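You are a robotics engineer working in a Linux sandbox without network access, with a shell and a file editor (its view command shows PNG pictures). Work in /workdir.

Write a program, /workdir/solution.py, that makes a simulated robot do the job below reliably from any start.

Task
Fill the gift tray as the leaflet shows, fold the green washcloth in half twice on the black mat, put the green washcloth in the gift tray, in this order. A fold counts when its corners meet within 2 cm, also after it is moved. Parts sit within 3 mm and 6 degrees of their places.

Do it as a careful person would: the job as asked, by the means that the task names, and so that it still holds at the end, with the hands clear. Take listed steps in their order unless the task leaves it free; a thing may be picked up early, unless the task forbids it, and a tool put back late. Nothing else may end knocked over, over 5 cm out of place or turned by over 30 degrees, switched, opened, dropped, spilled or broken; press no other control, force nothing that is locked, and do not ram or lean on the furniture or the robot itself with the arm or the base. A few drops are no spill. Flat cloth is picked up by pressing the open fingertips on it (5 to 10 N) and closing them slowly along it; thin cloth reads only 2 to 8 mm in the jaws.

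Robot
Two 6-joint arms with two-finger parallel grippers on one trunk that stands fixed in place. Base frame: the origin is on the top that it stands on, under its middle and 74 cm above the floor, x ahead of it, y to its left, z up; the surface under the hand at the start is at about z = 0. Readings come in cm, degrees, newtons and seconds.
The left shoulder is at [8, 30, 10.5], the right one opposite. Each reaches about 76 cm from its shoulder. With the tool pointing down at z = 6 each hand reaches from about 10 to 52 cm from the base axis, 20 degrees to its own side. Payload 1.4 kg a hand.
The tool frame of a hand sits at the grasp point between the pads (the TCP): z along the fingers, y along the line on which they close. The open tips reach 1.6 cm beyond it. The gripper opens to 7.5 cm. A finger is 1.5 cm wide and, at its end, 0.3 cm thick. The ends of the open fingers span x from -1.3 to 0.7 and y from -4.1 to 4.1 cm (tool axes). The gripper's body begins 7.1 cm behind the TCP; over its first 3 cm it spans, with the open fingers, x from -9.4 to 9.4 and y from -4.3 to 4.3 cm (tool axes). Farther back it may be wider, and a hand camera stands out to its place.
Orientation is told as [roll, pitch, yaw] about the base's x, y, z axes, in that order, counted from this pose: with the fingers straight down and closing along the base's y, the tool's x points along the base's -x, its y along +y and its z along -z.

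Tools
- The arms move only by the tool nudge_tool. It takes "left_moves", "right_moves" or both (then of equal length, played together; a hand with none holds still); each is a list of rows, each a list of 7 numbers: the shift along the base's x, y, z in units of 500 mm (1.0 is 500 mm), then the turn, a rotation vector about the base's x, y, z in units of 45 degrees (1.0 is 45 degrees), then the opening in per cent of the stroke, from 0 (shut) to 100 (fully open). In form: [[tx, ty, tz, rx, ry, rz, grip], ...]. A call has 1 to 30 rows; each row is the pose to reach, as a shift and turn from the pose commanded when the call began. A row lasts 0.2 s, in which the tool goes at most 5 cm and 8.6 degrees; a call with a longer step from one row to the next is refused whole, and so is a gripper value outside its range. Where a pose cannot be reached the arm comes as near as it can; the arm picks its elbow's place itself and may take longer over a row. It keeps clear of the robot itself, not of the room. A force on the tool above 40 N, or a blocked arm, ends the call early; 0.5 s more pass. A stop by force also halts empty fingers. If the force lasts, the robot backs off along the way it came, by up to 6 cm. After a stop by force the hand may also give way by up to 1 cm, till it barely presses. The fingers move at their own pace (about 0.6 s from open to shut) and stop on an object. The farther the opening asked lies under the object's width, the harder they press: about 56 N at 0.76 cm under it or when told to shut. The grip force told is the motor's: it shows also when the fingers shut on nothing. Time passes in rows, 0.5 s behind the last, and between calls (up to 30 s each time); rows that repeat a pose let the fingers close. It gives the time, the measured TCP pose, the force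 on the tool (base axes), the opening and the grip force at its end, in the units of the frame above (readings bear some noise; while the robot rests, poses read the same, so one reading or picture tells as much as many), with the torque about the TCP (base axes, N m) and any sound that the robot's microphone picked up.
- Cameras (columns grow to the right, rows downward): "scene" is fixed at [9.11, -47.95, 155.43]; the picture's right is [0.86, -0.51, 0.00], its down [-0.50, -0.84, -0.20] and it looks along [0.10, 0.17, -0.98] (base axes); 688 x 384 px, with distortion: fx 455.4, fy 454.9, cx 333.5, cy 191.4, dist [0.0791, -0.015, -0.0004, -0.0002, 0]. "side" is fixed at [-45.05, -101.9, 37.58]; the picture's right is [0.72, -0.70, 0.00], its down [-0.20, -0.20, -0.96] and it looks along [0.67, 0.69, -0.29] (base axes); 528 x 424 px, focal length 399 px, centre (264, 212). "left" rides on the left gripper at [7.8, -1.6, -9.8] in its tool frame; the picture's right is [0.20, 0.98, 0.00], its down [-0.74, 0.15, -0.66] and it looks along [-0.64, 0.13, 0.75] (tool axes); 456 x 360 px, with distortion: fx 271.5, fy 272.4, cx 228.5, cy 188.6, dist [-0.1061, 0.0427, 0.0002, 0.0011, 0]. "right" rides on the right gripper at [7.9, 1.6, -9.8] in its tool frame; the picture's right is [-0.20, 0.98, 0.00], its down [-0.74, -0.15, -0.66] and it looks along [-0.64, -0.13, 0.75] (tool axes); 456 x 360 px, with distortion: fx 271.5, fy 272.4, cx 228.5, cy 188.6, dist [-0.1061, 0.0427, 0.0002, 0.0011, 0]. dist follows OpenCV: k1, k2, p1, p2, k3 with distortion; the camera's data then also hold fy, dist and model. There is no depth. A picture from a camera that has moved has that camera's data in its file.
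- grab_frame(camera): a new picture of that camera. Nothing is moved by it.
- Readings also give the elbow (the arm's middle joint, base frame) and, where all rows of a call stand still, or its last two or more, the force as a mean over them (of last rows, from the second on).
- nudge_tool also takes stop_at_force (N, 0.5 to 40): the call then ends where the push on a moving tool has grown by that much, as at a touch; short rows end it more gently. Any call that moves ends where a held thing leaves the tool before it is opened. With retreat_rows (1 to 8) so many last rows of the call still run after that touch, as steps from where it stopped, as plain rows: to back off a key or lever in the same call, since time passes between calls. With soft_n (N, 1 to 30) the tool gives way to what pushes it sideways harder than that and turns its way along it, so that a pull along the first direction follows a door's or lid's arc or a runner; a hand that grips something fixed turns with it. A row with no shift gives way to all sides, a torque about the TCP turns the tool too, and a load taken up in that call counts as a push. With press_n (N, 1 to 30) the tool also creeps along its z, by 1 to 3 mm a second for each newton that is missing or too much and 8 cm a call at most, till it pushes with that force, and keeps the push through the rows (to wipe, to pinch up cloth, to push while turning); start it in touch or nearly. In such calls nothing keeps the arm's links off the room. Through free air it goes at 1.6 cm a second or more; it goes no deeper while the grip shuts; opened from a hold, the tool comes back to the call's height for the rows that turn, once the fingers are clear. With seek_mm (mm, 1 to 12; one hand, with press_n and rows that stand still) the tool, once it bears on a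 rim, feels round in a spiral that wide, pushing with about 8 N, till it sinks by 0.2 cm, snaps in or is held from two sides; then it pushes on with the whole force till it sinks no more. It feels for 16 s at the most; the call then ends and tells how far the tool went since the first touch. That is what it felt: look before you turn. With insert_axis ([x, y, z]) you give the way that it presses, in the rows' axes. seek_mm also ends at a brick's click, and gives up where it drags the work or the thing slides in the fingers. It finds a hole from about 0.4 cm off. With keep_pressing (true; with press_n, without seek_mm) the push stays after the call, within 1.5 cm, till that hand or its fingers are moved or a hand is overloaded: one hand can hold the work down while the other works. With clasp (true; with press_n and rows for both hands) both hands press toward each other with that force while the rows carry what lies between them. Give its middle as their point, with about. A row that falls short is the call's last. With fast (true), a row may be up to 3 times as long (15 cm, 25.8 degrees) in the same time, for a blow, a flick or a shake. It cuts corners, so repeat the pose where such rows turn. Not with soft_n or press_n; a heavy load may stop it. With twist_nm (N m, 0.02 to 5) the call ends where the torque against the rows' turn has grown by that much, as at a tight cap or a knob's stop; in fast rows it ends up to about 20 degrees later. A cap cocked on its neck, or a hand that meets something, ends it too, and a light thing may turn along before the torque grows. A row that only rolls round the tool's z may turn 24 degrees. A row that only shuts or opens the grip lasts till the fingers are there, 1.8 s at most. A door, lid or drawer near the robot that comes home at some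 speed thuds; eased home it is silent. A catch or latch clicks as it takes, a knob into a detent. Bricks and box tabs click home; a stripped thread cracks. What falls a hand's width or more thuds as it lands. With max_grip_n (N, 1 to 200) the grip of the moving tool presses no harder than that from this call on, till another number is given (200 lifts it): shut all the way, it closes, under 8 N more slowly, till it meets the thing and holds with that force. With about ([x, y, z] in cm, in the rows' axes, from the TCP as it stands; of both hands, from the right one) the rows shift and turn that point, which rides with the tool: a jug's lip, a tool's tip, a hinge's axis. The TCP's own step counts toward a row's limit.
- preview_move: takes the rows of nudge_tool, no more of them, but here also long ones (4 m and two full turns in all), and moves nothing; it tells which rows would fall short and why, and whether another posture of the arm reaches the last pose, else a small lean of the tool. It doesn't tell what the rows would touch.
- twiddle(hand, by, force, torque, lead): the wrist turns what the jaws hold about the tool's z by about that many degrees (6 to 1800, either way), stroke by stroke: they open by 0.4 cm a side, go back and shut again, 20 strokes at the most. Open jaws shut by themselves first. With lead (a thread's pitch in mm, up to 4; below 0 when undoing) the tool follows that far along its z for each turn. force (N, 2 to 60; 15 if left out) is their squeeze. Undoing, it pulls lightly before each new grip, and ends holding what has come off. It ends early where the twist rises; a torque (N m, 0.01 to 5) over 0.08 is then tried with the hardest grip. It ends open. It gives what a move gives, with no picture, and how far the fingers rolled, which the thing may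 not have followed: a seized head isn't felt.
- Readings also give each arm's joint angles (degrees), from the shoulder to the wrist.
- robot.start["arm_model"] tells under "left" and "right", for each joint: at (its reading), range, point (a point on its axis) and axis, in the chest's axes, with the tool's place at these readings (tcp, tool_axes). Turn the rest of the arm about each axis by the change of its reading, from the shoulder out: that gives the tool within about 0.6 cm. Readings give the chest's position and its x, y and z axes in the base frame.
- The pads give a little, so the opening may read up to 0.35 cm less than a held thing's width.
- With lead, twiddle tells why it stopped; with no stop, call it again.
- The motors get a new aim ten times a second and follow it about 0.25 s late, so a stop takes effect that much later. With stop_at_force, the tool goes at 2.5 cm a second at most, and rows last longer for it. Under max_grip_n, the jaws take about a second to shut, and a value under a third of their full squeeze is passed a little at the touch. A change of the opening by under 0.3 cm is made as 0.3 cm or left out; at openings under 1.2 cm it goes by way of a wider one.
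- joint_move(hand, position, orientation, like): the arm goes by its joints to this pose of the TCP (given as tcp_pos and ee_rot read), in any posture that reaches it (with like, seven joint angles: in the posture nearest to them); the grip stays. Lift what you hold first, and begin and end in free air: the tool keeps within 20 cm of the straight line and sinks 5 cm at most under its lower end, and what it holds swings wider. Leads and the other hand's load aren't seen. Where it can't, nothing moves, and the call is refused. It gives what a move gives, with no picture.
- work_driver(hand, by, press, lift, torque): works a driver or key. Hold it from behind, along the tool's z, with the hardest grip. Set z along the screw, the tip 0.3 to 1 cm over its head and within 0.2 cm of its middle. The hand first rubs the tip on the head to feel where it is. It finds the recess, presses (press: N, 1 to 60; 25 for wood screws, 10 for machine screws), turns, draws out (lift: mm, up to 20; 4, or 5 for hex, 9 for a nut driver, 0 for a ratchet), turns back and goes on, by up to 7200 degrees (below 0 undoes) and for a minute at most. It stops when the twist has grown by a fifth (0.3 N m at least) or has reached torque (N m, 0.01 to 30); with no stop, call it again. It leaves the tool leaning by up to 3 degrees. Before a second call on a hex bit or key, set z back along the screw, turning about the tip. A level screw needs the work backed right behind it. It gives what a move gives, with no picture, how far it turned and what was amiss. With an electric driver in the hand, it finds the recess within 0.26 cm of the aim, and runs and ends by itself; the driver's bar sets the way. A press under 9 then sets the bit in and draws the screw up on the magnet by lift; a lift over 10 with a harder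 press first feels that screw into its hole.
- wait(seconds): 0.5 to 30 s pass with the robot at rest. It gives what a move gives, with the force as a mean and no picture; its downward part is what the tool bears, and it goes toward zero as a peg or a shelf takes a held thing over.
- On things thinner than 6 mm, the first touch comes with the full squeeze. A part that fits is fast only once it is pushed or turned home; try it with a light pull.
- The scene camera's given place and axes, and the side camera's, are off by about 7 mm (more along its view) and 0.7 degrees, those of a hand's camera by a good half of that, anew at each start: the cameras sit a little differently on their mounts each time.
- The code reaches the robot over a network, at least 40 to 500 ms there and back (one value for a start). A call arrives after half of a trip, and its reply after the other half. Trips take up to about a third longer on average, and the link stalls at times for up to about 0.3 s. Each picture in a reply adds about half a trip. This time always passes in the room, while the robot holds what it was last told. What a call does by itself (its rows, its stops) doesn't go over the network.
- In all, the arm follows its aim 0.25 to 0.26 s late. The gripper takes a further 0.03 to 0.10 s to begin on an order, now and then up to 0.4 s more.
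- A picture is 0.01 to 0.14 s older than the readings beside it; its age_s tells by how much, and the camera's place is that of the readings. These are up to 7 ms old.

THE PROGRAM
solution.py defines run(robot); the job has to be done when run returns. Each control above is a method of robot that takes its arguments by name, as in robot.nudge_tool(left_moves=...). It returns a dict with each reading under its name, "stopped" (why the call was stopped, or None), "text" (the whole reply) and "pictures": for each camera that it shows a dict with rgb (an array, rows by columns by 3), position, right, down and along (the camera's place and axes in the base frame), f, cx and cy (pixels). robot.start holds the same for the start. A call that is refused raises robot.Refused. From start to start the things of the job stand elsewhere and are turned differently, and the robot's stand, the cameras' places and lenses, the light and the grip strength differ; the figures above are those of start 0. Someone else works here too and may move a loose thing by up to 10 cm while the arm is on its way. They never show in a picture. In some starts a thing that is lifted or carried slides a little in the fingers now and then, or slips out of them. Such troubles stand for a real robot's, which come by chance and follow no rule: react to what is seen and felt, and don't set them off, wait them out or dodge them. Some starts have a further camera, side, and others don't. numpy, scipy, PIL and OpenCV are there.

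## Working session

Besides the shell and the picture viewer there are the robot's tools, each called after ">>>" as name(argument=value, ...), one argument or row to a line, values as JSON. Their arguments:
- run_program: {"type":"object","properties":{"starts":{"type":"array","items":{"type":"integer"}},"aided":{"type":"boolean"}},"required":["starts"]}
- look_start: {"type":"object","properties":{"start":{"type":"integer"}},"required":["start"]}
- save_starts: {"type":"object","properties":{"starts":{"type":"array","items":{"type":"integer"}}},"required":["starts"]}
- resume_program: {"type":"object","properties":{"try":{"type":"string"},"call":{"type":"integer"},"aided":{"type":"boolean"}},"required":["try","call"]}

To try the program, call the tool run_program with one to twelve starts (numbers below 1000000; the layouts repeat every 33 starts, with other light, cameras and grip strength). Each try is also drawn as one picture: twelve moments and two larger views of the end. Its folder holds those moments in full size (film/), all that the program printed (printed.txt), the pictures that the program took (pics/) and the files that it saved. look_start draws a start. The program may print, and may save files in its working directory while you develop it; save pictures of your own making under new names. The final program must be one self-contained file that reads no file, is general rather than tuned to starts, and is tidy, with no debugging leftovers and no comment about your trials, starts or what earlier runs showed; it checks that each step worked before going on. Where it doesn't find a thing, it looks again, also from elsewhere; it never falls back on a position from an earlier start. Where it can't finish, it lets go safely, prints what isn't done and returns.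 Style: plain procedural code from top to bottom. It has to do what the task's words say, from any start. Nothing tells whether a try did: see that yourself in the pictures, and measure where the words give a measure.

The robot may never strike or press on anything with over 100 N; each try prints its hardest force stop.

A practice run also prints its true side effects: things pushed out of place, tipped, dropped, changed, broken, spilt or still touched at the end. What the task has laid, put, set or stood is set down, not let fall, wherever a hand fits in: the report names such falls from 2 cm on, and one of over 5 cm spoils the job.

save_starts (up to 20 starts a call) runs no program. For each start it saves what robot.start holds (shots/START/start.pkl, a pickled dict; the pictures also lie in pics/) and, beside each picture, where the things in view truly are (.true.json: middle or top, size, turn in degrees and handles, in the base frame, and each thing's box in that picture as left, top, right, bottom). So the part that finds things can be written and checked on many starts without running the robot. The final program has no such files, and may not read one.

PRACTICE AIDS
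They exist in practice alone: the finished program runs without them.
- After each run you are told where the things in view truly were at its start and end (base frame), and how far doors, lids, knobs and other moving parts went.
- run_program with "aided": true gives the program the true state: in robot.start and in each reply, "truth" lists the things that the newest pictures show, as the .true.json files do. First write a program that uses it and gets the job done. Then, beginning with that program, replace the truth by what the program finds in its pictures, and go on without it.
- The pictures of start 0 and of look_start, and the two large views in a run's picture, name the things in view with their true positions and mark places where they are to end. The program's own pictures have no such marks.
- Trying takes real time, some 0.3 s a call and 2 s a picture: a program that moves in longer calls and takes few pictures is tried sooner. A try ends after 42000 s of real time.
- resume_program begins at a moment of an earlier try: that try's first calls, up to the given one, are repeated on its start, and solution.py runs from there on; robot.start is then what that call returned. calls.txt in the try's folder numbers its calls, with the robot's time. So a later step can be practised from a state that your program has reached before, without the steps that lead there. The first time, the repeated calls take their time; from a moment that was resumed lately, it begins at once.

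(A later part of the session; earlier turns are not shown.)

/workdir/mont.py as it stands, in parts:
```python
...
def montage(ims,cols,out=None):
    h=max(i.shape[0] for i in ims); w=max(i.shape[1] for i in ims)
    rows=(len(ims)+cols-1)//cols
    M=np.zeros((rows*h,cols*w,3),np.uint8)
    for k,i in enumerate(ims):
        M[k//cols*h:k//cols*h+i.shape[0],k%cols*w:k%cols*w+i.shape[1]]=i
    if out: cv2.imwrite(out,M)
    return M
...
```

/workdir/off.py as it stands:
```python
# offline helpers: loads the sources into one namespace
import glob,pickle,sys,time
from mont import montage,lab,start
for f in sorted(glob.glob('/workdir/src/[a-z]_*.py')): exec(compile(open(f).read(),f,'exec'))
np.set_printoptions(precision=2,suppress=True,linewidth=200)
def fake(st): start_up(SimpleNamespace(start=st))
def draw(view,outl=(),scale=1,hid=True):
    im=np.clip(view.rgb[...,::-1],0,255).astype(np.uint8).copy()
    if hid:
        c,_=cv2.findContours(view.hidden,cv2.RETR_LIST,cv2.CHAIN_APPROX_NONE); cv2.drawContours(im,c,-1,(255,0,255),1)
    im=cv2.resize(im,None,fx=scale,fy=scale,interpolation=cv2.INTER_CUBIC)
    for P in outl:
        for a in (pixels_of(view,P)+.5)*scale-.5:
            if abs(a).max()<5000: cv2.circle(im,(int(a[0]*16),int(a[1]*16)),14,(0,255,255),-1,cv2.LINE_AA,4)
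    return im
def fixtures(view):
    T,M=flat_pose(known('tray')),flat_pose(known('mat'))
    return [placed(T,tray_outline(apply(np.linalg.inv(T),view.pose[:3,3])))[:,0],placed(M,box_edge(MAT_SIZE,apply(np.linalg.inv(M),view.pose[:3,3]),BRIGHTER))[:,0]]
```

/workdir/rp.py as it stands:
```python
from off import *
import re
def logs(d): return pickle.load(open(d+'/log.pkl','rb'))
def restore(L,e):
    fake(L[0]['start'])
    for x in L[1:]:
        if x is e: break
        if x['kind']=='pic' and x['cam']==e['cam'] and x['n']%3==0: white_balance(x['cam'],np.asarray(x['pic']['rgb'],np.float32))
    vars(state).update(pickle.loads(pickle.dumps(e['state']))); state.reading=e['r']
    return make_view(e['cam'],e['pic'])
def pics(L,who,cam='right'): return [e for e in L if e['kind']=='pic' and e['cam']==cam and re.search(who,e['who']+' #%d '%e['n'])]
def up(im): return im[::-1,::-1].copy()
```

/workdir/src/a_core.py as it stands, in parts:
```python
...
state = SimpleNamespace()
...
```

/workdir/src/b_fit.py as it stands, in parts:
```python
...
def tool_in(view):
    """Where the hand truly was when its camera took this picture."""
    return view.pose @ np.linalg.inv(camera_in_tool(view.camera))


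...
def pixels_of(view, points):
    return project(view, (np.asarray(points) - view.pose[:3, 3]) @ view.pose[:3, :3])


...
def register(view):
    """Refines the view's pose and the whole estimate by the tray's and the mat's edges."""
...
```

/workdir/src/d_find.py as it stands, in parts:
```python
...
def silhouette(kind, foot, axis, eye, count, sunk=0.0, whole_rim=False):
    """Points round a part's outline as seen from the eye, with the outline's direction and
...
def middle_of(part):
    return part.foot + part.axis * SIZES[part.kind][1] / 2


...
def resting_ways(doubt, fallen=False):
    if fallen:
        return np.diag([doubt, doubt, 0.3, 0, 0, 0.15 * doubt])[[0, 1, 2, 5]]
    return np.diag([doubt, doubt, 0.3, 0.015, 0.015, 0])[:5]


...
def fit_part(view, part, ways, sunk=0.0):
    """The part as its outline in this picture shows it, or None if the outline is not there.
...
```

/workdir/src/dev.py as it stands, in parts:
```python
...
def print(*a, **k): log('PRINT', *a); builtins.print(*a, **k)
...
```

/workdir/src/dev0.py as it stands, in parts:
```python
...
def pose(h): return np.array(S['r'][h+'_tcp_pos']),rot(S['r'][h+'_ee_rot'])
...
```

>>> run_program(
  starts=[33,34,35,36,37,38,39,40,41,42,43,52],
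  aided=true,
)

```text
start 33: the program ran to its end; ended at 742 s after 362 calls; force stops 0; side effects: none; picture: runs/016_start33/film.png
truly, at the start (base frame, cm): votive glass middle [7.7, -47.7, 1.8], turned 134.0 degrees; pink votive candle middle [33.8, -69.8, 3.4], turned -14.0 degrees; votive glass middle [26.7, -51.7, 1.8], turned -12.0 degrees; cream votive candle middle [0.6, -60.6, 3.4], turned -79.0 degrees; votive glass middle [47.1, -71.1, 1.8], turned 94.0 degrees; purple votive candle middle [42.2, -52.3, 3.4], turned -54.0 degrees; votive glass middle [55.6, -55.0, 1.8], turned 164.0 degrees; blue votive candle middle [17.2, -70.5, 3.4], turned 107.0 degrees; green washcloth middle [29.9, 1.4, 0.6], its own corners [[14.9, 15.6, 0.6], [15.6, -12.5, 0.6], [44.0, -12.3, 0.6], [43.3, 15.8, 0.6]], 100% lying open; black mat top [29.8, 1.5, 0.3], turned -90.0 degrees; gift tray top [28.8, -28.4, 0.6], turned -90.0 degrees; probe thermometer middle [9.4, -80.0, 0.9], turned 0.0 degrees; jar lid middle [12.2, -88.8, 8.4], turned -150.0 degrees; candle jar middle [12.2, -88.8, 4.5], turned -150.0 degrees; gift tray middle [28.8, -32.0, 1.4], turned -90.0 degrees; copper tray middle [9.5, -89.5, 0.7], turned -88.0 degrees
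truly, at the end (base frame, cm): votive glass middle [7.2, -46.3, 1.8], turned 137.0 degrees; pink votive candle middle [33.1, -67.8, 3.4], turned 40.0 degrees; votive glass middle [24.8, -51.0, 1.8], turned -10.0 degrees; cream votive candle middle [0.6, -60.6, 3.4], turned -79.0 degrees; votive glass middle [19.5, -56.9, 1.8], turned 159.0 degrees; purple votive candle middle [38.9, -61.7, 3.4], turned 161.0 degrees; votive glass middle [30.7, -53.9, 2.5], turned -88.0 degrees; blue votive candle middle [17.2, -70.5, 3.4], turned 107.0 degrees; green washcloth middle [29.9, 1.4, 0.6], its own corners [[14.9, 15.6, 0.6], [15.6, -12.5, 0.6], [44.0, -12.3, 0.6], [43.3, 15.8, 0.6]], 100% lying open; black mat top [29.8, 1.5, 0.3], turned -90.0 degrees; gift tray top [28.8, -28.4, 0.6], turned -90.0 degrees; probe thermometer middle [9.4, -80.0, 0.9], turned 0.0 degrees; jar lid middle [12.2, -88.8, 8.4], turned -150.0 degrees; candle jar middle [12.2, -88.8, 4.5], turned -150.0 degrees; gift tray middle [28.8, -32.0, 1.4], turned -90.0 degrees; copper tray middle [9.5, -89.5, 0.7], turned -88.0 degrees
truly, parts that move: unit button slides from 0 (shut) to 1 (open) mm: -0 at the start, -0 to -0 on the way, -0 at the end; hold button slides from 0 (shut) to 1 (open) mm: -0 at the start, -0 to -0 on the way, -0 at the end; power button slides from 0 (shut) to 1 (open) mm: -0 at the start, -0 to -0 on the way, -0 at the end

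start 34: the program ran to its end; ended at 871 s after 440 calls; force stops 0; side effects: none; picture: runs/016_start34/film.png
truly, at the start (base frame, cm): votive glass middle [18.6, -61.1, 1.8], turned -178.0 degrees; pink votive candle middle [31.1, -53.9, 3.4], turned 78.0 degrees; votive glass middle [23.5, -53.9, 1.8], turned -2.0 degrees; cream votive candle middle [37.6, -67.9, 3.4], turned 59.0 degrees; votive glass middle [4.7, -63.2, 1.8], turned 134.0 degrees; purple votive candle middle [21.5, -70.1, 3.4], turned 135.0 degrees; votive glass middle [49.9, -67.6, 1.8], turned 126.0 degrees; blue votive candle middle [44.4, -54.1, 3.4], turned 150.0 degrees; green washcloth middle [29.9, 1.4, 0.6], its own corners [[14.9, 15.6, 0.6], [15.6, -12.5, 0.6], [44.0, -12.3, 0.6], [43.3, 15.8, 0.6]], 100% lying open; black mat top [29.8, 1.5, 0.3], turned -90.0 degrees; gift tray top [28.8, -28.4, 0.6], turned -90.0 degrees; probe thermometer middle [9.4, -80.0, 0.9], turned 0.0 degrees; jar lid middle [12.2, -88.8, 8.4], turned -150.0 degrees; candle jar middle [12.2, -88.8, 4.5], turned -150.0 degrees; copper tray middle [9.5, -89.5, 0.7], turned -88.0 degrees; plastic beaker middle [4.9, -90.0, 3.5], turned -58.0 degrees
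truly, at the end (base frame, cm): 
truly, parts that move: unit button slides from 0 (shut) to 1 (open) mm: -0 at the start, -0 to -0 on the way, -0 at the end; hold button slides from 0 (shut) to 1 (open) mm: -0 at the start, -0 to -0 on the way, -0 at the end; power button slides from 0 (shut) to 1 (open) mm: -0 at the start, -0 to -0 on the way, -0 at the end

start 35: the program ran to its end; ended at 633 s after 329 calls; force stops 0; side effects: none; picture: runs/016_start35/film.png
truly, at the start (base frame, cm): votive glass middle [9.1, -58.2, 1.8], turned 98.0 degrees; pink votive candle middle [1.6, -66.6, 3.4], turned 9.0 degrees; votive glass middle [25.5, -62.6, 1.8], turned -44.0 degrees; cream votive candle middle [17.4, -52.9, 3.4], turned 138.0 degrees; votive glass middle [48.6, -56.4, 1.8], turned -52.0 degrees; purple votive candle middle [42.6, -66.8, 3.4], turned -61.0 degrees; votive glass middle [38.4, -51.4, 1.8], turned 173.0 degrees; blue votive candle middle [29.7, -54.4, 3.4], turned 44.0 degrees; green washcloth middle [29.9, 1.4, 0.6], its own corners [[14.9, 15.6, 0.6], [15.6, -12.5, 0.6], [44.0, -12.3, 0.6], [43.3, 15.8, 0.6]], 100% lying open; black mat top [29.8, 1.5, 0.3], turned -90.0 degrees; gift tray top [28.8, -28.4, 0.6], turned -90.0 degrees; probe thermometer middle [9.4, -80.0, 0.9], turned 0.0 degrees; jar lid middle [12.2, -88.8, 8.4], turned -150.0 degrees; candle jar middle [12.2, -88.8, 4.5], turned -150.0 degrees; copper tray middle [9.5, -89.5, 0.7], turned -88.0 degrees; plastic beaker middle [4.9, -90.0, 3.5], turned -58.0 degrees
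truly, at the end (base frame, cm): votive glass middle [3.9, -51.6, 1.8], turned 142.0 degrees; pink votive candle middle [3.1, -66.7, 3.4], turned 131.0 degrees; votive glass middle [25.5, -62.6, 1.8], turned -44.0 degrees; cream votive candle middle [17.4, -52.9, 3.4], turned 138.0 degrees; votive glass middle [19.5, -68.1, 2.5], turned 120.0 degrees; purple votive candle middle [34.7, -66.3, 3.4], turned -179.0 degrees; votive glass middle [38.4, -51.4, 1.8], turned 173.0 degrees; blue votive candle middle [29.7, -54.4, 3.4], turned 44.0 degrees; green washcloth middle [29.9, 1.4, 0.6], its own corners [[14.9, 15.6, 0.6], [15.6, -12.5, 0.6], [44.0, -12.3, 0.6], [43.3, 15.8, 0.6]], 100% lying open; black mat top [29.8, 1.5, 0.3], turned -90.0 degrees; gift tray top [28.8, -28.4, 0.6], turned -90.0 degrees; probe thermometer middle [9.4, -80.0, 0.9], turned 0.0 degrees; jar lid middle [12.2, -88.8, 8.4], turned -150.0 degrees; candle jar middle [12.2, -88.8, 4.5], turned -150.0 degrees; copper tray middle [9.5, -89.5, 0.7], turned -88.0 degrees; gift tray middle [28.8, -32.0, 1.4], turned -90.0 degrees
truly, parts that move: unit button slides from 0 (shut) to 1 (open) mm: -0 at the start, -0 to -0 on the way, -0 at the end; hold button slides from 0 (shut) to 1 (open) mm: -0 at the start, -0 to -0 on the way, -0 at the end; power button slides from 0 (shut) to 1 (open) mm: -0 at the start, -0 to -0 on the way, -0 at the end

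start 36: the program ran to its end; ended at 503 s after 224 calls; force stops 0; side effects: none; picture: runs/016_start36/film.png
truly, at the start (base frame, cm): votive glass middle [23.8, -60.1, 1.8], turned -84.0 degrees; pink votive candle middle [26.3, -72.8, 3.4], turned 73.0 degrees; votive glass middle [16.4, -54.8, 1.8], turned -17.0 degrees; cream votive candle middle [4.7, -43.8, 3.4], turned -159.0 degrees; votive glass middle [38.2, -68.9, 1.8], turned -93.0 degrees; purple votive candle middle [31.1, -50.9, 3.4], turned 126.0 degrees; votive glass middle [59.6, -54.2, 1.8], turned -100.0 degrees; blue votive candle middle [13.4, -63.0, 3.4], turned 2.0 degrees; green washcloth middle [29.9, 1.4, 0.6], its own corners [[14.9, 15.6, 0.6], [15.6, -12.5, 0.6], [44.0, -12.3, 0.6], [43.3, 15.8, 0.6]], 100% lying open; black mat top [29.8, 1.5, 0.3], turned -90.0 degrees; gift tray top [28.8, -28.4, 0.6], turned -90.0 degrees; gift tray middle [28.8, -32.0, 1.4], turned -90.0 degrees; leaflet middle [56.7, -25.0, 13.3], turned -90.0 degrees; candle lid middle [72.8, -39.0, 8.2], turned 110.0 degrees; finished candle middle [72.8, -39.0, 4.3], turned 110.0 degrees; hot plate plug middle [76.2, 23.0, 6.2], turned 90.0 degrees
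truly, at the end (base frame, cm): votive glass middle [23.8, -60.1, 1.8], turned -84.0 degrees; pink votive candle middle [26.3, -72.8, 3.4], turned 73.0 degrees; votive glass middle [9.8, -52.7, 2.5], turned -36.0 degrees; cream votive candle middle [3.1, -56.9, 3.4], turned -179.0 degrees; votive glass middle [3.8, -67.4, 2.5], turned 78.0 degrees; purple votive candle middle [31.1, -50.9, 3.4], turned 126.0 degrees; votive glass middle [59.6, -54.2, 1.8], turned -100.0 degrees; blue votive candle middle [42.8, -58.1, 3.4], turned 50.0 degrees; green washcloth middle [29.9, 1.4, 0.6], its own corners [[14.9, 15.6, 0.6], [15.6, -12.5, 0.6], [44.0, -12.3, 0.6], [43.3, 15.8, 0.6]], 100% lying open; black mat top [29.8, 1.5, 0.3], turned -90.0 degrees; gift tray top [28.8, -28.4, 0.6], turned -90.0 degrees; gift tray middle [28.8, -32.0, 1.4], turned -90.0 degrees; leaflet middle [56.7, -25.0, 13.3], turned -90.0 degrees; candle lid middle [72.8, -39.0, 8.2], turned 110.0 degrees; finished candle middle [72.8, -39.0, 4.3], turned 110.0 degrees; hot plate plug middle [76.2, 23.0, 6.2], turned 90.0 degrees
truly, parts that move: unit button slides from 0 (shut) to 1 (open) mm: -0 at the start, -0 to -0 on the way, -0 at the end; hold button slides from 0 (shut) to 1 (open) mm: -0 at the start, -0 to -0 on the way, -0 at the end; power button slides from 0 (shut) to 1 (open) mm: -0 at the start, -0 to -0 on the way, -0 at the end

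start 37: the program ran to its end; ended at 533 s after 257 calls; force stops 0; side effects: none; picture: runs/016_start37/film.png
truly, at the start (base frame, cm): votive glass middle [38.4, -58.1, 1.8], turned 178.0 degrees; pink votive candle middle [18.3, -58.5, 3.4], turned -116.0 degrees; votive glass middle [27.6, -54.5, 1.8], turned 91.0 degrees; cream votive candle middle [10.5, -67.3, 3.4], turned 68.0 degrees; votive glass middle [32.3, -68.3, 1.8], turned -134.0 degrees; purple votive candle middle [0.5, -45.8, 3.4], turned 48.0 degrees; votive glass middle [49.9, -64.0, 1.8], turned 133.0 degrees; blue votive candle middle [46.8, -55.6, 3.4], turned -12.0 degrees; green washcloth middle [29.9, 1.4, 0.6], its own corners [[14.9, 15.6, 0.6], [15.6, -12.5, 0.6], [44.0, -12.3, 0.6], [43.3, 15.8, 0.6]], 100% lying open; black mat top [29.8, 1.5, 0.3], turned -90.0 degrees; gift tray top [28.8, -28.4, 0.6], turned -90.0 degrees; probe thermometer middle [9.4, -80.0, 0.9], turned 0.0 degrees; jar lid middle [12.2, -88.8, 8.4], turned -150.0 degrees; candle jar middle [12.2, -88.8, 4.5], turned -150.0 degrees; gift tray middle [28.8, -32.0, 1.4], turned -90.0 degrees; copper tray middle [9.5, -89.5, 0.7], turned -88.0 degrees
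truly, at the end (base frame, cm): votive glass middle [38.4, -58.1, 1.8], turned 178.0 degrees; pink votive candle middle [19.6, -56.6, 3.4], turned 116.0 degrees; votive glass middle [4.0, -56.7, 1.8], turned 76.0 degrees; cream votive candle middle [10.5, -67.3, 3.4], turned 68.0 degrees; votive glass middle [34.0, -66.7, 1.8], turned -26.0 degrees; purple votive candle middle [8.1, -52.0, 3.4], turned 27.0 degrees; votive glass middle [49.9, -64.0, 1.8], turned 133.0 degrees; blue votive candle middle [46.8, -55.6, 3.4], turned -12.0 degrees; green washcloth middle [29.9, 1.4, 0.6], its own corners [[14.9, 15.6, 0.6], [15.6, -12.5, 0.6], [44.0, -12.3, 0.6], [43.3, 15.8, 0.6]], 100% lying open; black mat top [29.8, 1.5, 0.3], turned -90.0 degrees; gift tray top [28.8, -28.4, 0.6], turned -90.0 degrees; probe thermometer middle [9.4, -80.0, 0.9], turned 0.0 degrees; jar lid middle [12.2, -88.8, 8.4], turned -150.0 degrees; candle jar middle [12.2, -88.8, 4.5], turned -150.0 degrees; gift tray middle [28.8, -32.0, 1.4], turned -90.0 degrees; copper tray middle [9.5, -89.5, 0.7], turned -88.0 degrees
truly, parts that move: unit button slides from 0 (shut) to 1 (open) mm: -0 at the start, -0 to -0 on the way, -0 at the end; hold button slides from 0 (shut) to 1 (open) mm: -0 at the start, -0 to -0 on the way, -0 at the end; power button slides from 0 (shut) to 1 (open) mm: -0 at the start, -0 to -0 on the way, -0 at the end

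start 38: the program ran to its end; ended at 645 s after 290 calls; force stops 0; side effects: none; picture: runs/016_start38/film.png
truly, at the start (base frame, cm): votive glass middle [11.6, -52.6, 1.8], turned 13.0 degrees; pink votive candle middle [46.2, -62.8, 3.4], turned 101.0 degrees; votive glass middle [7.1, -68.6, 1.8], turned 125.0 degrees; cream votive candle middle [4.0, -57.5, 3.4], turned -178.0 degrees; votive glass middle [36.8, -61.2, 1.8], turned -93.0 degrees; purple votive candle middle [43.3, -51.9, 3.4], turned -59.0 degrees; votive glass middle [28.4, -51.6, 1.8], turned -54.0 degrees; blue votive candle middle [36.7, -68.7, 3.4], turned -7.0 degrees; green washcloth middle [29.9, 1.4, 0.6], its own corners [[14.9, 15.6, 0.6], [15.6, -12.5, 0.6], [44.0, -12.3, 0.6], [43.3, 15.8, 0.6]], 100% lying open; black mat top [29.8, 1.5, 0.3], turned -90.0 degrees; gift tray top [28.8, -28.4, 0.6], turned -90.0 degrees; probe thermometer middle [9.4, -80.0, 0.9], turned 0.0 degrees; jar lid middle [12.2, -88.8, 8.4], turned -150.0 degrees; candle jar middle [12.2, -88.8, 4.5], turned -150.0 degrees; copper tray middle [9.5, -89.5, 0.7], turned -88.0 degrees; plastic beaker middle [4.9, -90.0, 3.5], turned -58.0 degrees
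truly, at the end (base frame, cm): votive glass middle [14.7, -68.5, 2.5], turned -75.0 degrees; pink votive candle middle [46.2, -62.8, 3.4], turned 101.0 degrees; votive glass middle [7.1, -68.6, 1.8], turned 125.0 degrees; cream votive candle middle [7.8, -57.3, 3.4], turned -48.0 degrees; votive glass middle [36.8, -61.2, 1.8], turned -93.0 degrees; purple votive candle middle [43.3, -51.9, 3.4], turned -59.0 degrees; votive glass middle [28.4, -51.6, 1.8], turned -54.0 degrees; blue votive candle middle [28.0, -62.5, 3.4], turned 53.0 degrees; green washcloth middle [29.9, 1.4, 0.6], its own corners [[14.9, 15.6, 0.6], [15.6, -12.5, 0.6], [44.0, -12.3, 0.6], [43.3, 15.8, 0.6]], 100% lying open; black mat top [29.8, 1.5, 0.3], turned -90.0 degrees; gift tray top [28.8, -28.4, 0.6], turned -90.0 degrees; probe thermometer middle [9.4, -80.0, 0.9], turned 0.0 degrees; jar lid middle [12.2, -88.8, 8.4], turned -150.0 degrees; candle jar middle [12.2, -88.8, 4.5], turned -150.0 degrees; copper tray middle [9.5, -89.5, 0.7], turned -88.0 degrees; gift tray middle [28.8, -32.0, 1.4], turned -90.0 degrees
truly, parts that move: unit button slides from 0 (shut) to 1 (open) mm: -0 at the start, -0 to -0 on the way, -0 at the end; hold button slides from 0 (shut) to 1 (open) mm: -0 at the start, -0 to -0 on the way, -0 at the end; power button slides from 0 (shut) to 1 (open) mm: -0 at the start, -0 to -0 on the way, -0 at the end

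start 39: the program ran to its end; ended at 369 s after 178 calls; force stops 0; side effects: none; picture: runs/016_start39/film.png
truly, at the start (base frame, cm): votive glass middle [4.0, -52.3, 1.8], turned -139.0 degrees; pink votive candle middle [17.9, -57.4, 3.4], turned 171.0 degrees; votive glass middle [14.0, -69.7, 1.8], turned -167.0 degrees; cream votive candle middle [30.6, -65.8, 3.4], turned -22.0 degrees; votive glass middle [45.8, -52.8, 1.8], turned 134.0 degrees; purple votive candle middle [41.5, -61.1, 3.4], turned -179.0 degrees; votive glass middle [59.2, -58.8, 1.8], turned 82.0 degrees; blue votive candle middle [33.8, -53.7, 3.4], turned 147.0 degrees; green washcloth middle [29.9, 1.4, 0.6], its own corners [[14.9, 15.6, 0.6], [15.6, -12.5, 0.6], [44.0, -12.3, 0.6], [43.3, 15.8, 0.6]], 100% lying open; black mat top [29.8, 1.5, 0.3], turned -90.0 degrees; gift tray top [28.8, -28.4, 0.6], turned -90.0 degrees; probe thermometer middle [9.4, -80.0, 0.9], turned 0.0 degrees; jar lid middle [12.2, -88.8, 8.4], turned -150.0 degrees; candle jar middle [12.2, -88.8, 4.5], turned -150.0 degrees; copper tray middle [9.5, -89.5, 0.7], turned -88.0 degrees; plastic beaker middle [4.9, -90.0, 3.5], turned -58.0 degrees
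truly, at the end (base frame, cm): votive glass middle [2.3, -50.5, 1.8], turned -153.0 degrees; pink votive candle middle [3.1, -66.1, 3.4], turned 141.0 degrees; votive glass middle [14.0, -69.7, 1.8], turned -167.0 degrees; cream votive candle middle [30.6, -65.8, 3.4], turned -22.0 degrees; votive glass middle [45.8, -52.8, 1.8], turned 134.0 degrees; purple votive candle middle [9.5, -56.7, 3.4], turned 78.0 degrees; votive glass middle [59.2, -58.8, 1.8], turned 82.0 degrees; blue votive candle middle [34.0, -61.1, 3.4], turned 147.0 degrees; green washcloth middle [29.9, 1.4, 0.6], its own corners [[14.9, 15.6, 0.6], [15.6, -12.5, 0.6], [44.0, -12.3, 0.6], [43.3, 15.8, 0.6]], 100% lying open; black mat top [29.8, 1.5, 0.3], turned -90.0 degrees; gift tray top [28.8, -28.4, 0.6], turned -90.0 degrees; probe thermometer middle [9.4, -80.0, 0.9], turned 0.0 degrees; jar lid middle [12.2, -88.8, 8.4], turned -150.0 degrees; candle jar middle [12.2, -88.8, 4.5], turned -150.0 degrees; copper tray middle [9.5, -89.5, 0.7], turned -88.0 degrees; plastic beaker middle [4.9, -90.0, 3.5], turned -58.0 degrees
truly, parts that move: unit button slides from 0 (shut) to 1 (open) mm: -0 at the start, -0 to -0 on the way, -0 at the end; hold button slides from 0 (shut) to 1 (open) mm: -0 at the start, -0 to -0 on the way, -0 at the end; power button slides from 0 (shut) to 1 (open) mm: -0 at the start, -0 to -0 on the way, -0 at the end

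start 40: the program ran to its end; ended at 675 s after 328 calls; force stops 0; side effects: none; picture: runs/016_start40/film.png
truly, at the start (base frame, cm): votive glass middle [7.6, -49.4, 1.8], turned 15.0 degrees; pink votive candle middle [24.3, -59.5, 3.4], turned -118.0 degrees; votive glass middle [12.1, -61.0, 1.8], turned 4.0 degrees; cream votive candle middle [12.7, -69.1, 3.4], turned -143.0 degrees; votive glass middle [36.8, -55.9, 1.8], turned 22.0 degrees; purple votive candle middle [45.4, -64.7, 3.4], turned 74.0 degrees; votive glass middle [44.8, -55.3, 1.8], turned 179.0 degrees; blue votive candle middle [32.1, -69.5, 3.4], turned -28.0 degrees; green washcloth middle [29.9, 1.4, 0.6], its own corners [[14.9, 15.6, 0.6], [15.6, -12.5, 0.6], [44.0, -12.3, 0.6], [43.3, 15.8, 0.6]], 100% lying open; black mat top [29.8, 1.5, 0.3], turned -90.0 degrees; gift tray top [28.8, -28.4, 0.6], turned -90.0 degrees; probe thermometer middle [9.4, -80.0, 0.9], turned 0.0 degrees; jar lid middle [12.2, -88.8, 8.4], turned -150.0 degrees; candle jar middle [12.2, -88.8, 4.5], turned -150.0 degrees; copper tray middle [9.5, -89.5, 0.7], turned -88.0 degrees; plastic beaker middle [4.9, -90.0, 3.5], turned -58.0 degrees
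truly, at the end (base frame, cm): votive glass middle [50.7, -50.3, 2.5], turned 125.0 degrees; pink votive candle middle [24.3, -59.5, 3.4], turned -118.0 degrees; votive glass middle [19.6, -54.8, 1.8], turned 2.0 degrees; cream votive candle middle [17.8, -67.0, 3.4], turned -54.0 degrees; votive glass middle [2.2, -56.5, 2.5], turned -25.0 degrees; purple votive candle middle [45.4, -64.7, 3.4], turned 74.0 degrees; votive glass middle [44.8, -55.3, 1.8], turned 179.0 degrees; blue votive candle middle [32.1, -69.5, 3.4], turned -28.0 degrees; green washcloth middle [29.9, 1.4, 0.6], its own corners [[14.9, 15.6, 0.6], [15.6, -12.5, 0.6], [44.0, -12.3, 0.6], [43.3, 15.8, 0.6]], 100% lying open; black mat top [29.8, 1.5, 0.3], turned -90.0 degrees; gift tray top [28.8, -28.4, 0.6], turned -90.0 degrees; probe thermometer middle [9.4, -80.0, 0.9], turned 0.0 degrees; jar lid middle [12.2, -88.8, 8.4], turned -150.0 degrees; candle jar middle [12.2, -88.8, 4.5], turned -150.0 degrees; copper tray middle [9.5, -89.5, 0.7], turned -88.0 degrees; gift tray middle [28.8, -32.0, 1.4], turned -90.0 degrees
truly, parts that move: unit button slides from 0 (shut) to 1 (open) mm: -0 at the start, -0 to -0 on the way, -0 at the end; hold button slides from 0 (shut) to 1 (open) mm: -0 at the start, -0 to -0 on the way, -0 at the end; power button slides from 0 (shut) to 1 (open) mm: -0 at the start, -0 to -0 on the way, -0 at the end

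start 41: the program ran to its end; ended at 397 s after 173 calls; force stops 0; side effects: none; picture: runs/016_start41/film.png
truly, at the start (base frame, cm): votive glass middle [23.3, -69.3, 1.8], turned -24.0 degrees; pink votive candle middle [9.8, -55.6, 3.4], turned 87.0 degrees; votive glass middle [25.9, -51.5, 1.8], turned 64.0 degrees; cream votive candle middle [0.4, -43.3, 3.4], turned 121.0 degrees; votive glass middle [1.1, -61.5, 1.8], turned 84.0 degrees; purple votive candle middle [34.1, -51.8, 3.4], turned 17.0 degrees; votive glass middle [48.1, -71.1, 1.8], turned 167.0 degrees; blue votive candle middle [41.9, -56.6, 3.4], turned -45.0 degrees; green washcloth middle [29.9, 1.4, 0.6], its own corners [[14.9, 15.6, 0.6], [15.6, -12.5, 0.6], [44.0, -12.3, 0.6], [43.3, 15.8, 0.6]], 100% lying open; black mat top [29.8, 1.5, 0.3], turned -90.0 degrees; gift tray top [28.8, -28.4, 0.6], turned -90.0 degrees; probe thermometer middle [9.4, -80.0, 0.9], turned 0.0 degrees; jar lid middle [12.2, -88.8, 8.4], turned -150.0 degrees; candle jar middle [12.2, -88.8, 4.5], turned -150.0 degrees; gift tray middle [28.8, -32.0, 1.4], turned -90.0 degrees; copper tray middle [9.5, -89.5, 0.7], turned -88.0 degrees
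truly, at the end (base frame, cm): votive glass middle [33.7, -62.1, 1.8], turned 63.0 degrees; pink votive candle middle [10.2, -56.5, 3.4], turned -99.0 degrees; votive glass middle [28.8, -51.8, 1.8], turned 40.0 degrees; cream votive candle middle [0.4, -43.3, 3.4], turned 121.0 degrees; votive glass middle [1.1, -61.5, 1.8], turned 84.0 degrees; purple votive candle middle [18.0, -67.1, 3.4], turned 54.0 degrees; votive glass middle [48.1, -71.1, 1.8], turned 167.0 degrees; blue votive candle middle [41.9, -56.6, 3.4], turned -45.0 degrees; green washcloth middle [29.9, 1.4, 0.6], its own corners [[14.9, 15.6, 0.6], [15.6, -12.5, 0.6], [44.0, -12.3, 0.6], [43.3, 15.8, 0.6]], 100% lying open; black mat top [29.8, 1.5, 0.3], turned -90.0 degrees; gift tray top [28.8, -28.4, 0.6], turned -90.0 degrees; probe thermometer middle [9.4, -80.0, 0.9], turned 0.0 degrees; jar lid middle [12.2, -88.8, 8.4], turned -150.0 degrees; candle jar middle [12.2, -88.8, 4.5], turned -150.0 degrees; copper tray middle [9.5, -89.5, 0.7], turned -88.0 degrees; gift tray middle [28.8, -32.0, 1.4], turned -90.0 degrees
truly, parts that move: hold button slides from 0 (shut) to 1 (open) mm: -0 at the start, -0 to -0 on the way, -0 at the end; unit button slides from 0 (shut) to 1 (open) mm: -0 at the start, -0 to -0 on the way, -0 at the end; power button slides from 0 (shut) to 1 (open) mm: -0 at the start, -0 to -0 on the way, -0 at the end

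start 42: the program ran to its end; ended at 679 s after 303 calls; force stops 0; side effects: none; picture: runs/016_start42/film.png
truly, at the start (base frame, cm): votive glass middle [5.9, -63.2, 1.8], turned -97.0 degrees; pink votive candle middle [30.2, -59.1, 3.4], turned -178.0 degrees; votive glass middle [33.0, -66.5, 1.8], turned -140.0 degrees; cream votive candle middle [4.7, -43.1, 3.4], turned -55.0 degrees; votive glass middle [2.0, -52.2, 1.8], turned 96.0 degrees; purple votive candle middle [40.8, -68.4, 3.4], turned -91.0 degrees; votive glass middle [45.3, -53.0, 1.8], turned 72.0 degrees; blue votive candle middle [17.1, -56.5, 3.4], turned 179.0 degrees; green washcloth middle [29.9, 1.4, 0.6], its own corners [[14.9, 15.6, 0.6], [15.6, -12.5, 0.6], [44.0, -12.3, 0.6], [43.3, 15.8, 0.6]], 100% lying open; black mat top [29.8, 1.5, 0.3], turned -90.0 degrees; gift tray top [28.8, -28.4, 0.6], turned -90.0 degrees; gift tray middle [28.8, -32.0, 1.4], turned -90.0 degrees; leaflet middle [56.7, -25.0, 13.3], turned -90.0 degrees; candle lid middle [72.8, -39.0, 8.2], turned 110.0 degrees; finished candle middle [72.8, -39.0, 4.3], turned 110.0 degrees; waxed wick middle [72.0, -55.9, 6.5], turned 90.0 degrees
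truly, at the end (base frame, cm): votive glass middle [5.9, -63.2, 1.8], turned -97.0 degrees; pink votive candle middle [30.2, -59.1, 3.4], turned -178.0 degrees; votive glass middle [33.0, -66.5, 1.8], turned -140.0 degrees; cream votive candle middle [14.6, -50.3, 2.0], turned 79.0 degrees; votive glass middle [51.1, -52.7, 2.5], turned -70.0 degrees; purple votive candle middle [40.8, -68.4, 3.4], turned -91.0 degrees; votive glass middle [45.3, -53.0, 1.8], turned 72.0 degrees; blue votive candle middle [22.7, -67.3, 3.4], turned -116.0 degrees; green washcloth middle [29.9, 1.4, 0.6], its own corners [[14.9, 15.6, 0.6], [15.6, -12.5, 0.6], [44.0, -12.3, 0.6], [43.3, 15.8, 0.6]], 100% lying open; black mat top [29.8, 1.5, 0.3], turned -90.0 degrees; gift tray top [28.8, -28.4, 0.6], turned -90.0 degrees; gift tray middle [28.8, -32.0, 1.4], turned -90.0 degrees; leaflet middle [56.7, -25.0, 13.3], turned -90.0 degrees; candle lid middle [72.8, -39.0, 8.2], turned 110.0 degrees; finished candle middle [72.8, -39.0, 4.3], turned 110.0 degrees; waxed wick middle [72.0, -55.9, 6.5], turned 90.0 degrees
truly, parts that move: unit button slides from 0 (shut) to 1 (open) mm: -0 at the start, -0 to -0 on the way, -0 at the end; hold button slides from 0 (shut) to 1 (open) mm: -0 at the start, -0 to -0 on the way, -0 at the end; power button slides from 0 (shut) to 1 (open) mm: -0 at the start, -0 to -0 on the way, -0 at the end

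start 43: the program ran to its end; ended at 640 s after 340 calls; force stops 0; side effects: none; picture: runs/016_start43/film.png
truly, at the start (base frame, cm): votive glass middle [20.8, -64.0, 1.8], turned 147.0 degrees; pink votive candle middle [41.6, -61.8, 3.4], turned -100.0 degrees; votive glass middle [16.6, -54.9, 1.8], turned -114.0 degrees; cream votive candle middle [6.9, -48.9, 3.4], turned 20.0 degrees; votive glass middle [30.2, -51.2, 1.8], turned -49.0 degrees; purple votive candle middle [63.3, -56.8, 3.4], turned 91.0 degrees; votive glass middle [47.2, -53.3, 1.8], turned -33.0 degrees; blue votive candle middle [32.9, -65.4, 3.4], turned 155.0 degrees; green washcloth middle [29.9, 1.4, 0.6], its own corners [[14.9, 15.6, 0.6], [15.6, -12.5, 0.6], [44.0, -12.3, 0.6], [43.3, 15.8, 0.6]], 100% lying open; black mat top [29.8, 1.5, 0.3], turned -90.0 degrees; gift tray top [28.8, -28.4, 0.6], turned -90.0 degrees; probe thermometer middle [9.4, -80.0, 0.9], turned 0.0 degrees; jar lid middle [12.2, -88.8, 8.4], turned -150.0 degrees; candle jar middle [12.2, -88.8, 4.5], turned -150.0 degrees; copper tray middle [9.5, -89.5, 0.7], turned -88.0 degrees; plastic beaker middle [4.9, -90.0, 3.5], turned -58.0 degrees
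truly, at the end (base frame, cm): votive glass middle [20.8, -64.0, 1.8], turned 147.0 degrees; pink votive candle middle [14.4, -56.6, 3.4], turned 144.0 degrees; votive glass middle [36.6, -55.9, 2.5], turned 81.0 degrees; cream votive candle middle [6.9, -48.9, 3.4], turned 20.0 degrees; votive glass middle [30.2, -51.2, 1.8], turned -49.0 degrees; purple votive candle middle [2.9, -62.1, 3.4], turned 144.0 degrees; votive glass middle [47.2, -53.3, 1.8], turned -33.0 degrees; blue votive candle middle [32.9, -65.4, 3.4], turned 155.0 degrees; green washcloth middle [29.9, 1.4, 0.6], its own corners [[14.9, 15.6, 0.6], [15.6, -12.5, 0.6], [44.0, -12.3, 0.6], [43.3, 15.8, 0.6]], 100% lying open; black mat top [29.8, 1.5, 0.3], turned -90.0 degrees; gift tray top [28.8, -28.4, 0.6], turned -90.0 degrees; probe thermometer middle [9.4, -80.0, 0.9], turned 0.0 degrees; jar lid middle [12.2, -88.8, 8.4], turned -150.0 degrees; candle jar middle [12.2, -88.8, 4.5], turned -150.0 degrees; copper tray middle [9.5, -89.5, 0.7], turned -88.0 degrees; gift tray middle [28.8, -32.0, 1.4], turned -90.0 degrees
truly, parts that move: unit button slides from 0 (shut) to 1 (open) mm: -0 at the start, -0 to -0 on the way, -0 at the end; hold button slides from 0 (shut) to 1 (open) mm: -0 at the start, -0 to -0 on the way, -0 at the end; power button slides from 0 (shut) to 1 (open) mm: -0 at the start, -0 to -0 on the way, -0 at the end

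start 52: the program ran to its end; ended at 610 s after 324 calls; force stops 0; side effects: none; picture: runs/016_start52/film.png
truly, at the start (base frame, cm): votive glass middle [35.7, -24.2, 1.8], turned 9.0 degrees; pink votive candle middle [19.0, -39.6, 3.4], turned 53.0 degrees; votive glass middle [44.7, -40.7, 1.8], turned -91.0 degrees; cream votive candle middle [49.3, -26.6, 3.4], turned 111.0 degrees; votive glass middle [24.9, -22.3, 1.8], turned 18.0 degrees; purple votive candle middle [16.7, -24.6, 3.4], turned 151.0 degrees; votive glass middle [11.7, -13.1, 1.8], turned 172.0 degrees; blue votive candle middle [-4.0, -13.9, 3.4], turned -118.0 degrees; green washcloth middle [29.9, 31.4, 0.6], its own corners [[14.9, 45.6, 0.6], [15.6, 17.5, 0.6], [44.0, 17.7, 0.6], [43.3, 45.8, 0.6]], 100% lying open; black mat top [29.8, 31.5, 0.3], turned -90.0 degrees; gift tray top [28.8, 1.6, 0.6], turned -90.0 degrees; gift tray middle [28.8, -2.0, 1.4], turned -90.0 degrees; leaflet middle [56.7, 5.0, 13.3], turned -90.0 degrees; waxed wick middle [72.0, -30.7, 6.5], turned 90.0 degrees; waxed wick middle [72.0, -25.9, 6.5], turned 90.0 degrees; waxed wick middle [72.0, -35.5, 6.5], turned 90.0 degrees
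truly, at the end (base frame, cm): votive glass middle [42.0, -29.3, 2.5], turned 82.0 degrees; pink votive candle middle [19.0, -39.6, 3.4], turned 53.0 degrees; votive glass middle [24.6, -32.7, 2.5], turned -54.0 degrees; cream votive candle middle [48.5, -37.7, 3.4], turned 111.0 degrees; votive glass middle [24.4, -22.0, 1.8], turned 15.0 degrees; purple votive candle middle [16.7, -24.6, 3.4], turned 151.0 degrees; votive glass middle [11.7, -13.1, 1.8], turned 172.0 degrees; blue votive candle middle [33.8, -37.9, 3.4], turned 158.0 degrees; green washcloth middle [29.9, 31.4, 0.6], its own corners [[14.9, 45.6, 0.6], [15.6, 17.5, 0.6], [44.0, 17.7, 0.6], [43.3, 45.8, 0.6]], 100% lying open; black mat top [29.8, 31.5, 0.3], turned -90.0 degrees; gift tray top [28.8, 1.6, 0.6], turned -90.0 degrees; gift tray middle [28.8, -2.0, 1.4], turned -90.0 degrees; leaflet middle [56.8, 4.9, 13.3], turned -90.0 degrees; waxed wick middle [72.0, -30.7, 6.5], turned 90.0 degrees; waxed wick middle [72.0, -25.9, 6.5], turned 90.0 degrees; waxed wick middle [72.0, -35.5, 6.5], turned 90.0 degrees
truly, parts that move: power button slides from 0 (shut) to 1 (open) mm: -0 at the start, -0 to -0 on the way, -0 at the end; unit button slides from 0 (shut) to 1 (open) mm: -0 at the start, -0 to -0 on the way, -0 at the end; hold button slides from 0 (shut) to 1 (open) mm: -0 at the start, -0 to -0 on the way, -0 at the end
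```

```bash
cd /workdir; cat > sm2.py <<'E'
import sys,re,glob
for d in sorted(glob.glob('runs/%s_*'%sys.argv[1]),key=lambda d:int(d.split('start')[1].split('_')[0])):
    o=[]; n=0
    for l in open(d+'/out.txt'):
        if l[0]=='#': n=l.split()[0]
        if l.startswith('TOPPLED'): o.append('\n   '+n+' '+l.split()[1]+(' NONE' if 'None' in l else ''))
        if l.startswith('FALLEN'): o.append('F%d/%s'%(l.count('(array('),l.split()[-1]))
        if l.startswith('shows_top'): o.append('top' if l.split()[-1]=='True' else 'foot'); o[-1]+='' if l.split()[1]==l.split()[-1] else '?'
        if l.startswith('took') and 'False' in l: o.append('MISS'+n)
        if l.startswith('lay_aside'): o.append(('up' if 'True' in l else l.split()[2])+'(%.1f)'%float(l.split()[-1]))
        if l.startswith('laid aside'): o.append('%.1f'%float(l.split()[-1]))
        if l.startswith('NO ROOM') or l.startswith('PRINT') or 'Error' in l: o.append(l.strip())
        if 'held thing left' in l: o.append('SLIP'+n)
        if 'force on the tool passed' in l or 'blocked' in l: o.append('STOP'+n)
        if l.startswith('RESULT'): o.append('=> '+n+' '+','.join(re.findall(r'\], (\d+)\)',l)))
    print(d.split('start')[1],*o)
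E
python3 sm2.py 016
```

```text
33 
   #42 glass F1/4 ends(-1.8) 0.1 F1/4 foot? across(-2.0) 0.1 F1/4 MISS#107 F1/4 top up(-1.7) 0.3 F0/4 => #134 0,0,0,0 
   #148 purple F1/1 top up(-2.7) 0.5 F0/1 => #170 0 
   #184 glass F1/4 MISS#194 F1/4 MISS#198 F1/4 MISS#242 F1/4 MISS#248 F1/4 MISS#292 F1/4 MISS#298 => #298 0,0,0,90 
   #310 pink F1/1 ends(-0.8) 0.6 F1/1 foot? across(-0.0) 0.4 F1/1 top up(-0.6) 0.6 F0/1 => #360 0
34 
   #43 glass F1/4 across(-3.1) 0.2 F1/4 MISS#81 F1/4 MISS#101 F1/4 MISS#121 F1/4 MISS#135 F1/4 MISS#155 => #155 90,0,0,0 
   #168 cream F1/1 ends(-1.0) 0.2 F1/1 MISS#190 F1/1 MISS#194 F1/1 MISS#198 F1/1 MISS#202 F1/1 foot? across(-1.4) 0.1 => #217 90 
   #238 glass F2/4 MISS#260 F2/4 across(-1.0) 0.2 F1/3 ends(-2.9) 0.2 F1/4 foot? across(-2.7) 0.1 F1/4 top up(-2.8) 0.4 F0/4 => #402 90,0,169,0 
   #414 blue F1/1 top up(-2.7) 0.5 F0/1 => #438 0
35 
   #37 glass F1/4 ends(-3.2) 0.3 F1/4 top up(-3.1) 0.3 F0/4 => #86 0,0,0,0 
   #97 pink F1/1 ends(-1.8) 0.4 F1/1 foot? across(-3.2) 0.3 F1/1 top up(-2.9) 0.3 F0/1 => #147 0 
   #159 glass F1/4 ends(-1.4) 0.2 F1/4 foot? across(-0.3) 0.6 F1/4 MISS#208 F1/4 MISS#212 F1/4 MISS#216 F1/4 MISS#220 => #220 0,0,90,0 
   #233 purple F1/1 ends(-1.4) 0.6 F1/1 foot? across(-1.1) 0.3 F1/1 across(-1.1) 0.6 F1/1 ends(-0.4) 0.5 F1/1 top ends(0.3) 0.5 F1/1 top up(-1.0) 0.6 => #327 0
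36 
   #42 glass F1/4 across(-2.7) 0.5 F1/4 MISS#63 F1/4 MISS#69 F1/4 MISS#75 F1/4 MISS#81 F1/4 MISS#87 => #87 0,0,90,0 
   #101 blue F1/1 top up(-2.8) 1.0 F0/1 => #124 0 
   #136 glass F2/4 MISS#152 F2/4 MISS#156 F2/4 MISS#160 F2/4 MISS#164 F2/4 MISS#168 F2/4 MISS#174 => #174 0,90,90,0 
   #187 cream F1/1 across(-1.9) 0.4 F1/1 top up(-1.4) 0.8 F0/1 => #222 0
37 
   #28 glass F1/4 ends(-2.0) 0.1 F1/4 foot? across(-1.5) 0.3 F1/4 MISS#65 F1/4 top up(-2.9) 0.3 F0/4 => #81 0,0,0,0 
   #92 purple F1/1 top up(-0.2) 0.1 F0/1 => #114 0 
   #128 glass F1/4 MISS#138 F1/4 across(-2.1) 0.5 F1/4 foot? across(-3.0) 0.3 F1/4 MISS#174 F1/4 top up(-2.9) 0.5 F0/4 => #192 0,0,0,0 
   #203 pink F1/1 across(-2.8) 0.3 F1/1 foot? across(-1.4) 0.2 F1/1 top up(-2.4) 0.1 F0/1 => #255 0
38 
   #37 glass F1/4 ends(-2.3) -0.2 F1/4 foot? across(-1.6) 0.1 F1/4 MISS#84 F1/4 top up(-2.4) 0.4 F0/4 => #111 0,0,0,0 
   #122 cream F1/1 across(-2.8) 0.1 F1/1 top up(-3.0) 0.3 F0/1 => #157 0 
   #169 glass F1/4 MISS#185 F1/4 MISS#199 F1/4 MISS#209 F1/4 MISS#215 F1/4 MISS#227 F1/4 MISS#241 => #241 90,0,0,0 
   #253 blue F1/1 ends(-2.1) 0.6 F1/1 top up(-0.7) 0.2 F0/1 => #288 0
39 
   #39 glass F1/4 top up(-3.0) 0.4 F0/4 => #68 0,0,0,0 
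   #80 pink F1/1 ends(-2.0) 0.5 F1/1 top up(-2.9) 0.4 F0/1 => #117 0 SLIP#123 
   #126 glass NONE 
   #141 purple F1/1 ends(-2.2) SLIP#154 1.4 F1/1 top up(-2.7) 0.5 F0/1 => #176 0
40 
   #34 glass F1/4 MISS#72 F1/4 MISS#90 F1/4 MISS#110 F1/4 MISS#114 F1/4 MISS#134 F1/4 MISS#148 => #148 0,0,90,0 
   #148 blue NONE 
   #176 glass F2/4 foot? across(-2.9) 0.2 F2/4 MISS#203 F2/4 MISS#207 F2/4 MISS#213 F2/4 across(-3.3) 0.6 F2/4 MISS#232 => #232 90,0,90,0 
   #244 cream F1/1 ends(-2.6) SLIP#258 F1/1 across(-2.4) 0.3 F1/1 foot? across(-2.9) 0.5 F1/1 top up(-2.8) 0.6 F0/1 => #326 0
41 
   #31 glass F1/4 top up(-2.9) 0.4 F0/4 => #54 0,0,0,0 
   #67 purple F1/1 SLIP#78 ends(-1.9) -0.0 F1/1 top up(-2.9) 0.2 F0/1 => #100 0 
   #111 glass F1/4 top up(-0.1) 0.5 F0/4 => #137 0,0,0,0 
   #148 pink F1/1 top up(-2.5) 0.5 F0/1 => #171 0
42 
   #38 glass F1/4 MISS#54 F1/4 MISS#60 F1/4 across(-1.5) 1.0 F1/4 top up(-1.3) 0.7 F0/4 => #93 0,0,0,0 
   #112 cream F1/1 MISS#128 F1/1 MISS#132 F1/1 MISS#138 F1/1 MISS#142 F1/1 MISS#148 F1/1 MISS#152 => #152 90 
   #166 glass F1/4 MISS#184 F1/4 MISS#198 F1/4 MISS#214 F1/4 MISS#228 F1/4 MISS#242 F1/4 MISS#256 => #256 0,0,90,0 
   #267 blue F1/1 across(-0.8) 0.3 F1/1 top up(-2.7) 0.2 F0/1 => #301 0
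43 
   #39 glass F1/4 foot? across(-3.2) 0.2 F1/4 MISS#87 F1/4 top up(-2.9) 0.8 F0/4 => #103 0,0,0,0 
   #115 pink F1/1 ends(-1.1) 0.2 F1/1 foot? ends(-0.3) 0.1 F1/1 top MISS#160 F1/1 top up(-1.1) 0.3 F0/1 => #178 0 
   #191 glass F1/4 MISS#217 F0/3 => #291 0,90,0,0 
   #304 purple F1/1 across(-2.9) 0.2 F1/1 top up(-3.0) 0.1 F0/1 => #338 0
52 
   #74 glass F0/4 => #130 90,0,0,0 
   #144 blue F1/1 across(-2.6) 0.2 F1/1 foot? across(-1.4) 0.3 F1/1 top up(-3.0) 0.5 F0/1 => #191 0 
   #205 glass F0/3 => #289 90,90,0,0 
   #300 cream F1/1 top up(-1.7) 0.4 F0/1 => #322 0
```

```bash
cd /workdir && cat > t46.py <<'E'
# crops of fallen parts with truth
from rp import *
import glob,sys
def cases(run='016',kinds=None,who='.'):
    for d in sorted(glob.glob(f'runs/{run}_*')):
        L=logs(d)
        for e in pics(L,who):
            if not e['tag'].startswith('TOP'): continue
            _,kind,ax,ay=e['tag'].split()
            if kinds and kind not in kinds: continue
            T=[t for t in e['truth'] if kind in t['name'] and 'votive' in t['name'] and 80<t['tilt']<100]
            if not T: continue
            yield d,L,e,kind,T,np.array([float(ax),float(ay),0])
def crop(v,c,outl=(),size=260,half=5.0):
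    p=pixels_of(v,c); d=np.linalg.norm(c-v.pose[:3,3]); k=size/2/(half*272/d)
    M=np.array([[k,0,size/2-p[0]*k],[0,k,size/2-p[1]*k]])
    im=cv2.warpAffine(np.clip(v.rgb[...,::-1],0,255).astype(np.uint8),M,(size,size),flags=cv2.INTER_CUBIC)
    for P,col in outl:
        for a in pixels_of(v,P)@M[:,:2].T+M[:,2]:
            if abs(a).max()<5000: cv2.circle(im,(int(a[0]*16),int(a[1]*16)),12,col,-1,cv2.LINE_AA,4)
    return up(im)
if __name__=='__main__':
    ims=[]; seen={}
    for d,L,e,kind,T,top in cases(kinds=sys.argv[1].split(','),who='close_in'):
        v=restore(L,e); register(v)
        P=[p for p in state.parts if p.kind==kind and p.fallen]
        if not P: continue
        p=min(P,key=lambda p:np.linalg.norm(p.foot-tool_in(v)[:3,3]))
        key=(d,np.round(v.pose[:3,3]/4).tobytes())
        if key in seen or np.linalg.norm(p.foot-tool_in(v)[:3,3])>11: continue
        seen[key]=1
        f=fit_part(v,p,resting_ways(.5+p.blur,True))
        if f is not None and len(sys.argv)>2: continue
        ol=[(silhouette(kind,q.foot,q.axis,v.pose[:3,3],20,0,kind=='glass')[0],c) for q,c in((p,(255,0,0)),(f,(0,255,0))) if q is not None]
        ims.append(lab(crop(v,middle_of(p),ol,220),'%s #%d %s'%(d[-2:],e['n'],'%.2f'%f.share if f else '')))
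    print(len(ims)); montage(ims[:40],8,'v/a.png')
E
python3 t46.py glass,cream fail
```

```text
27
```

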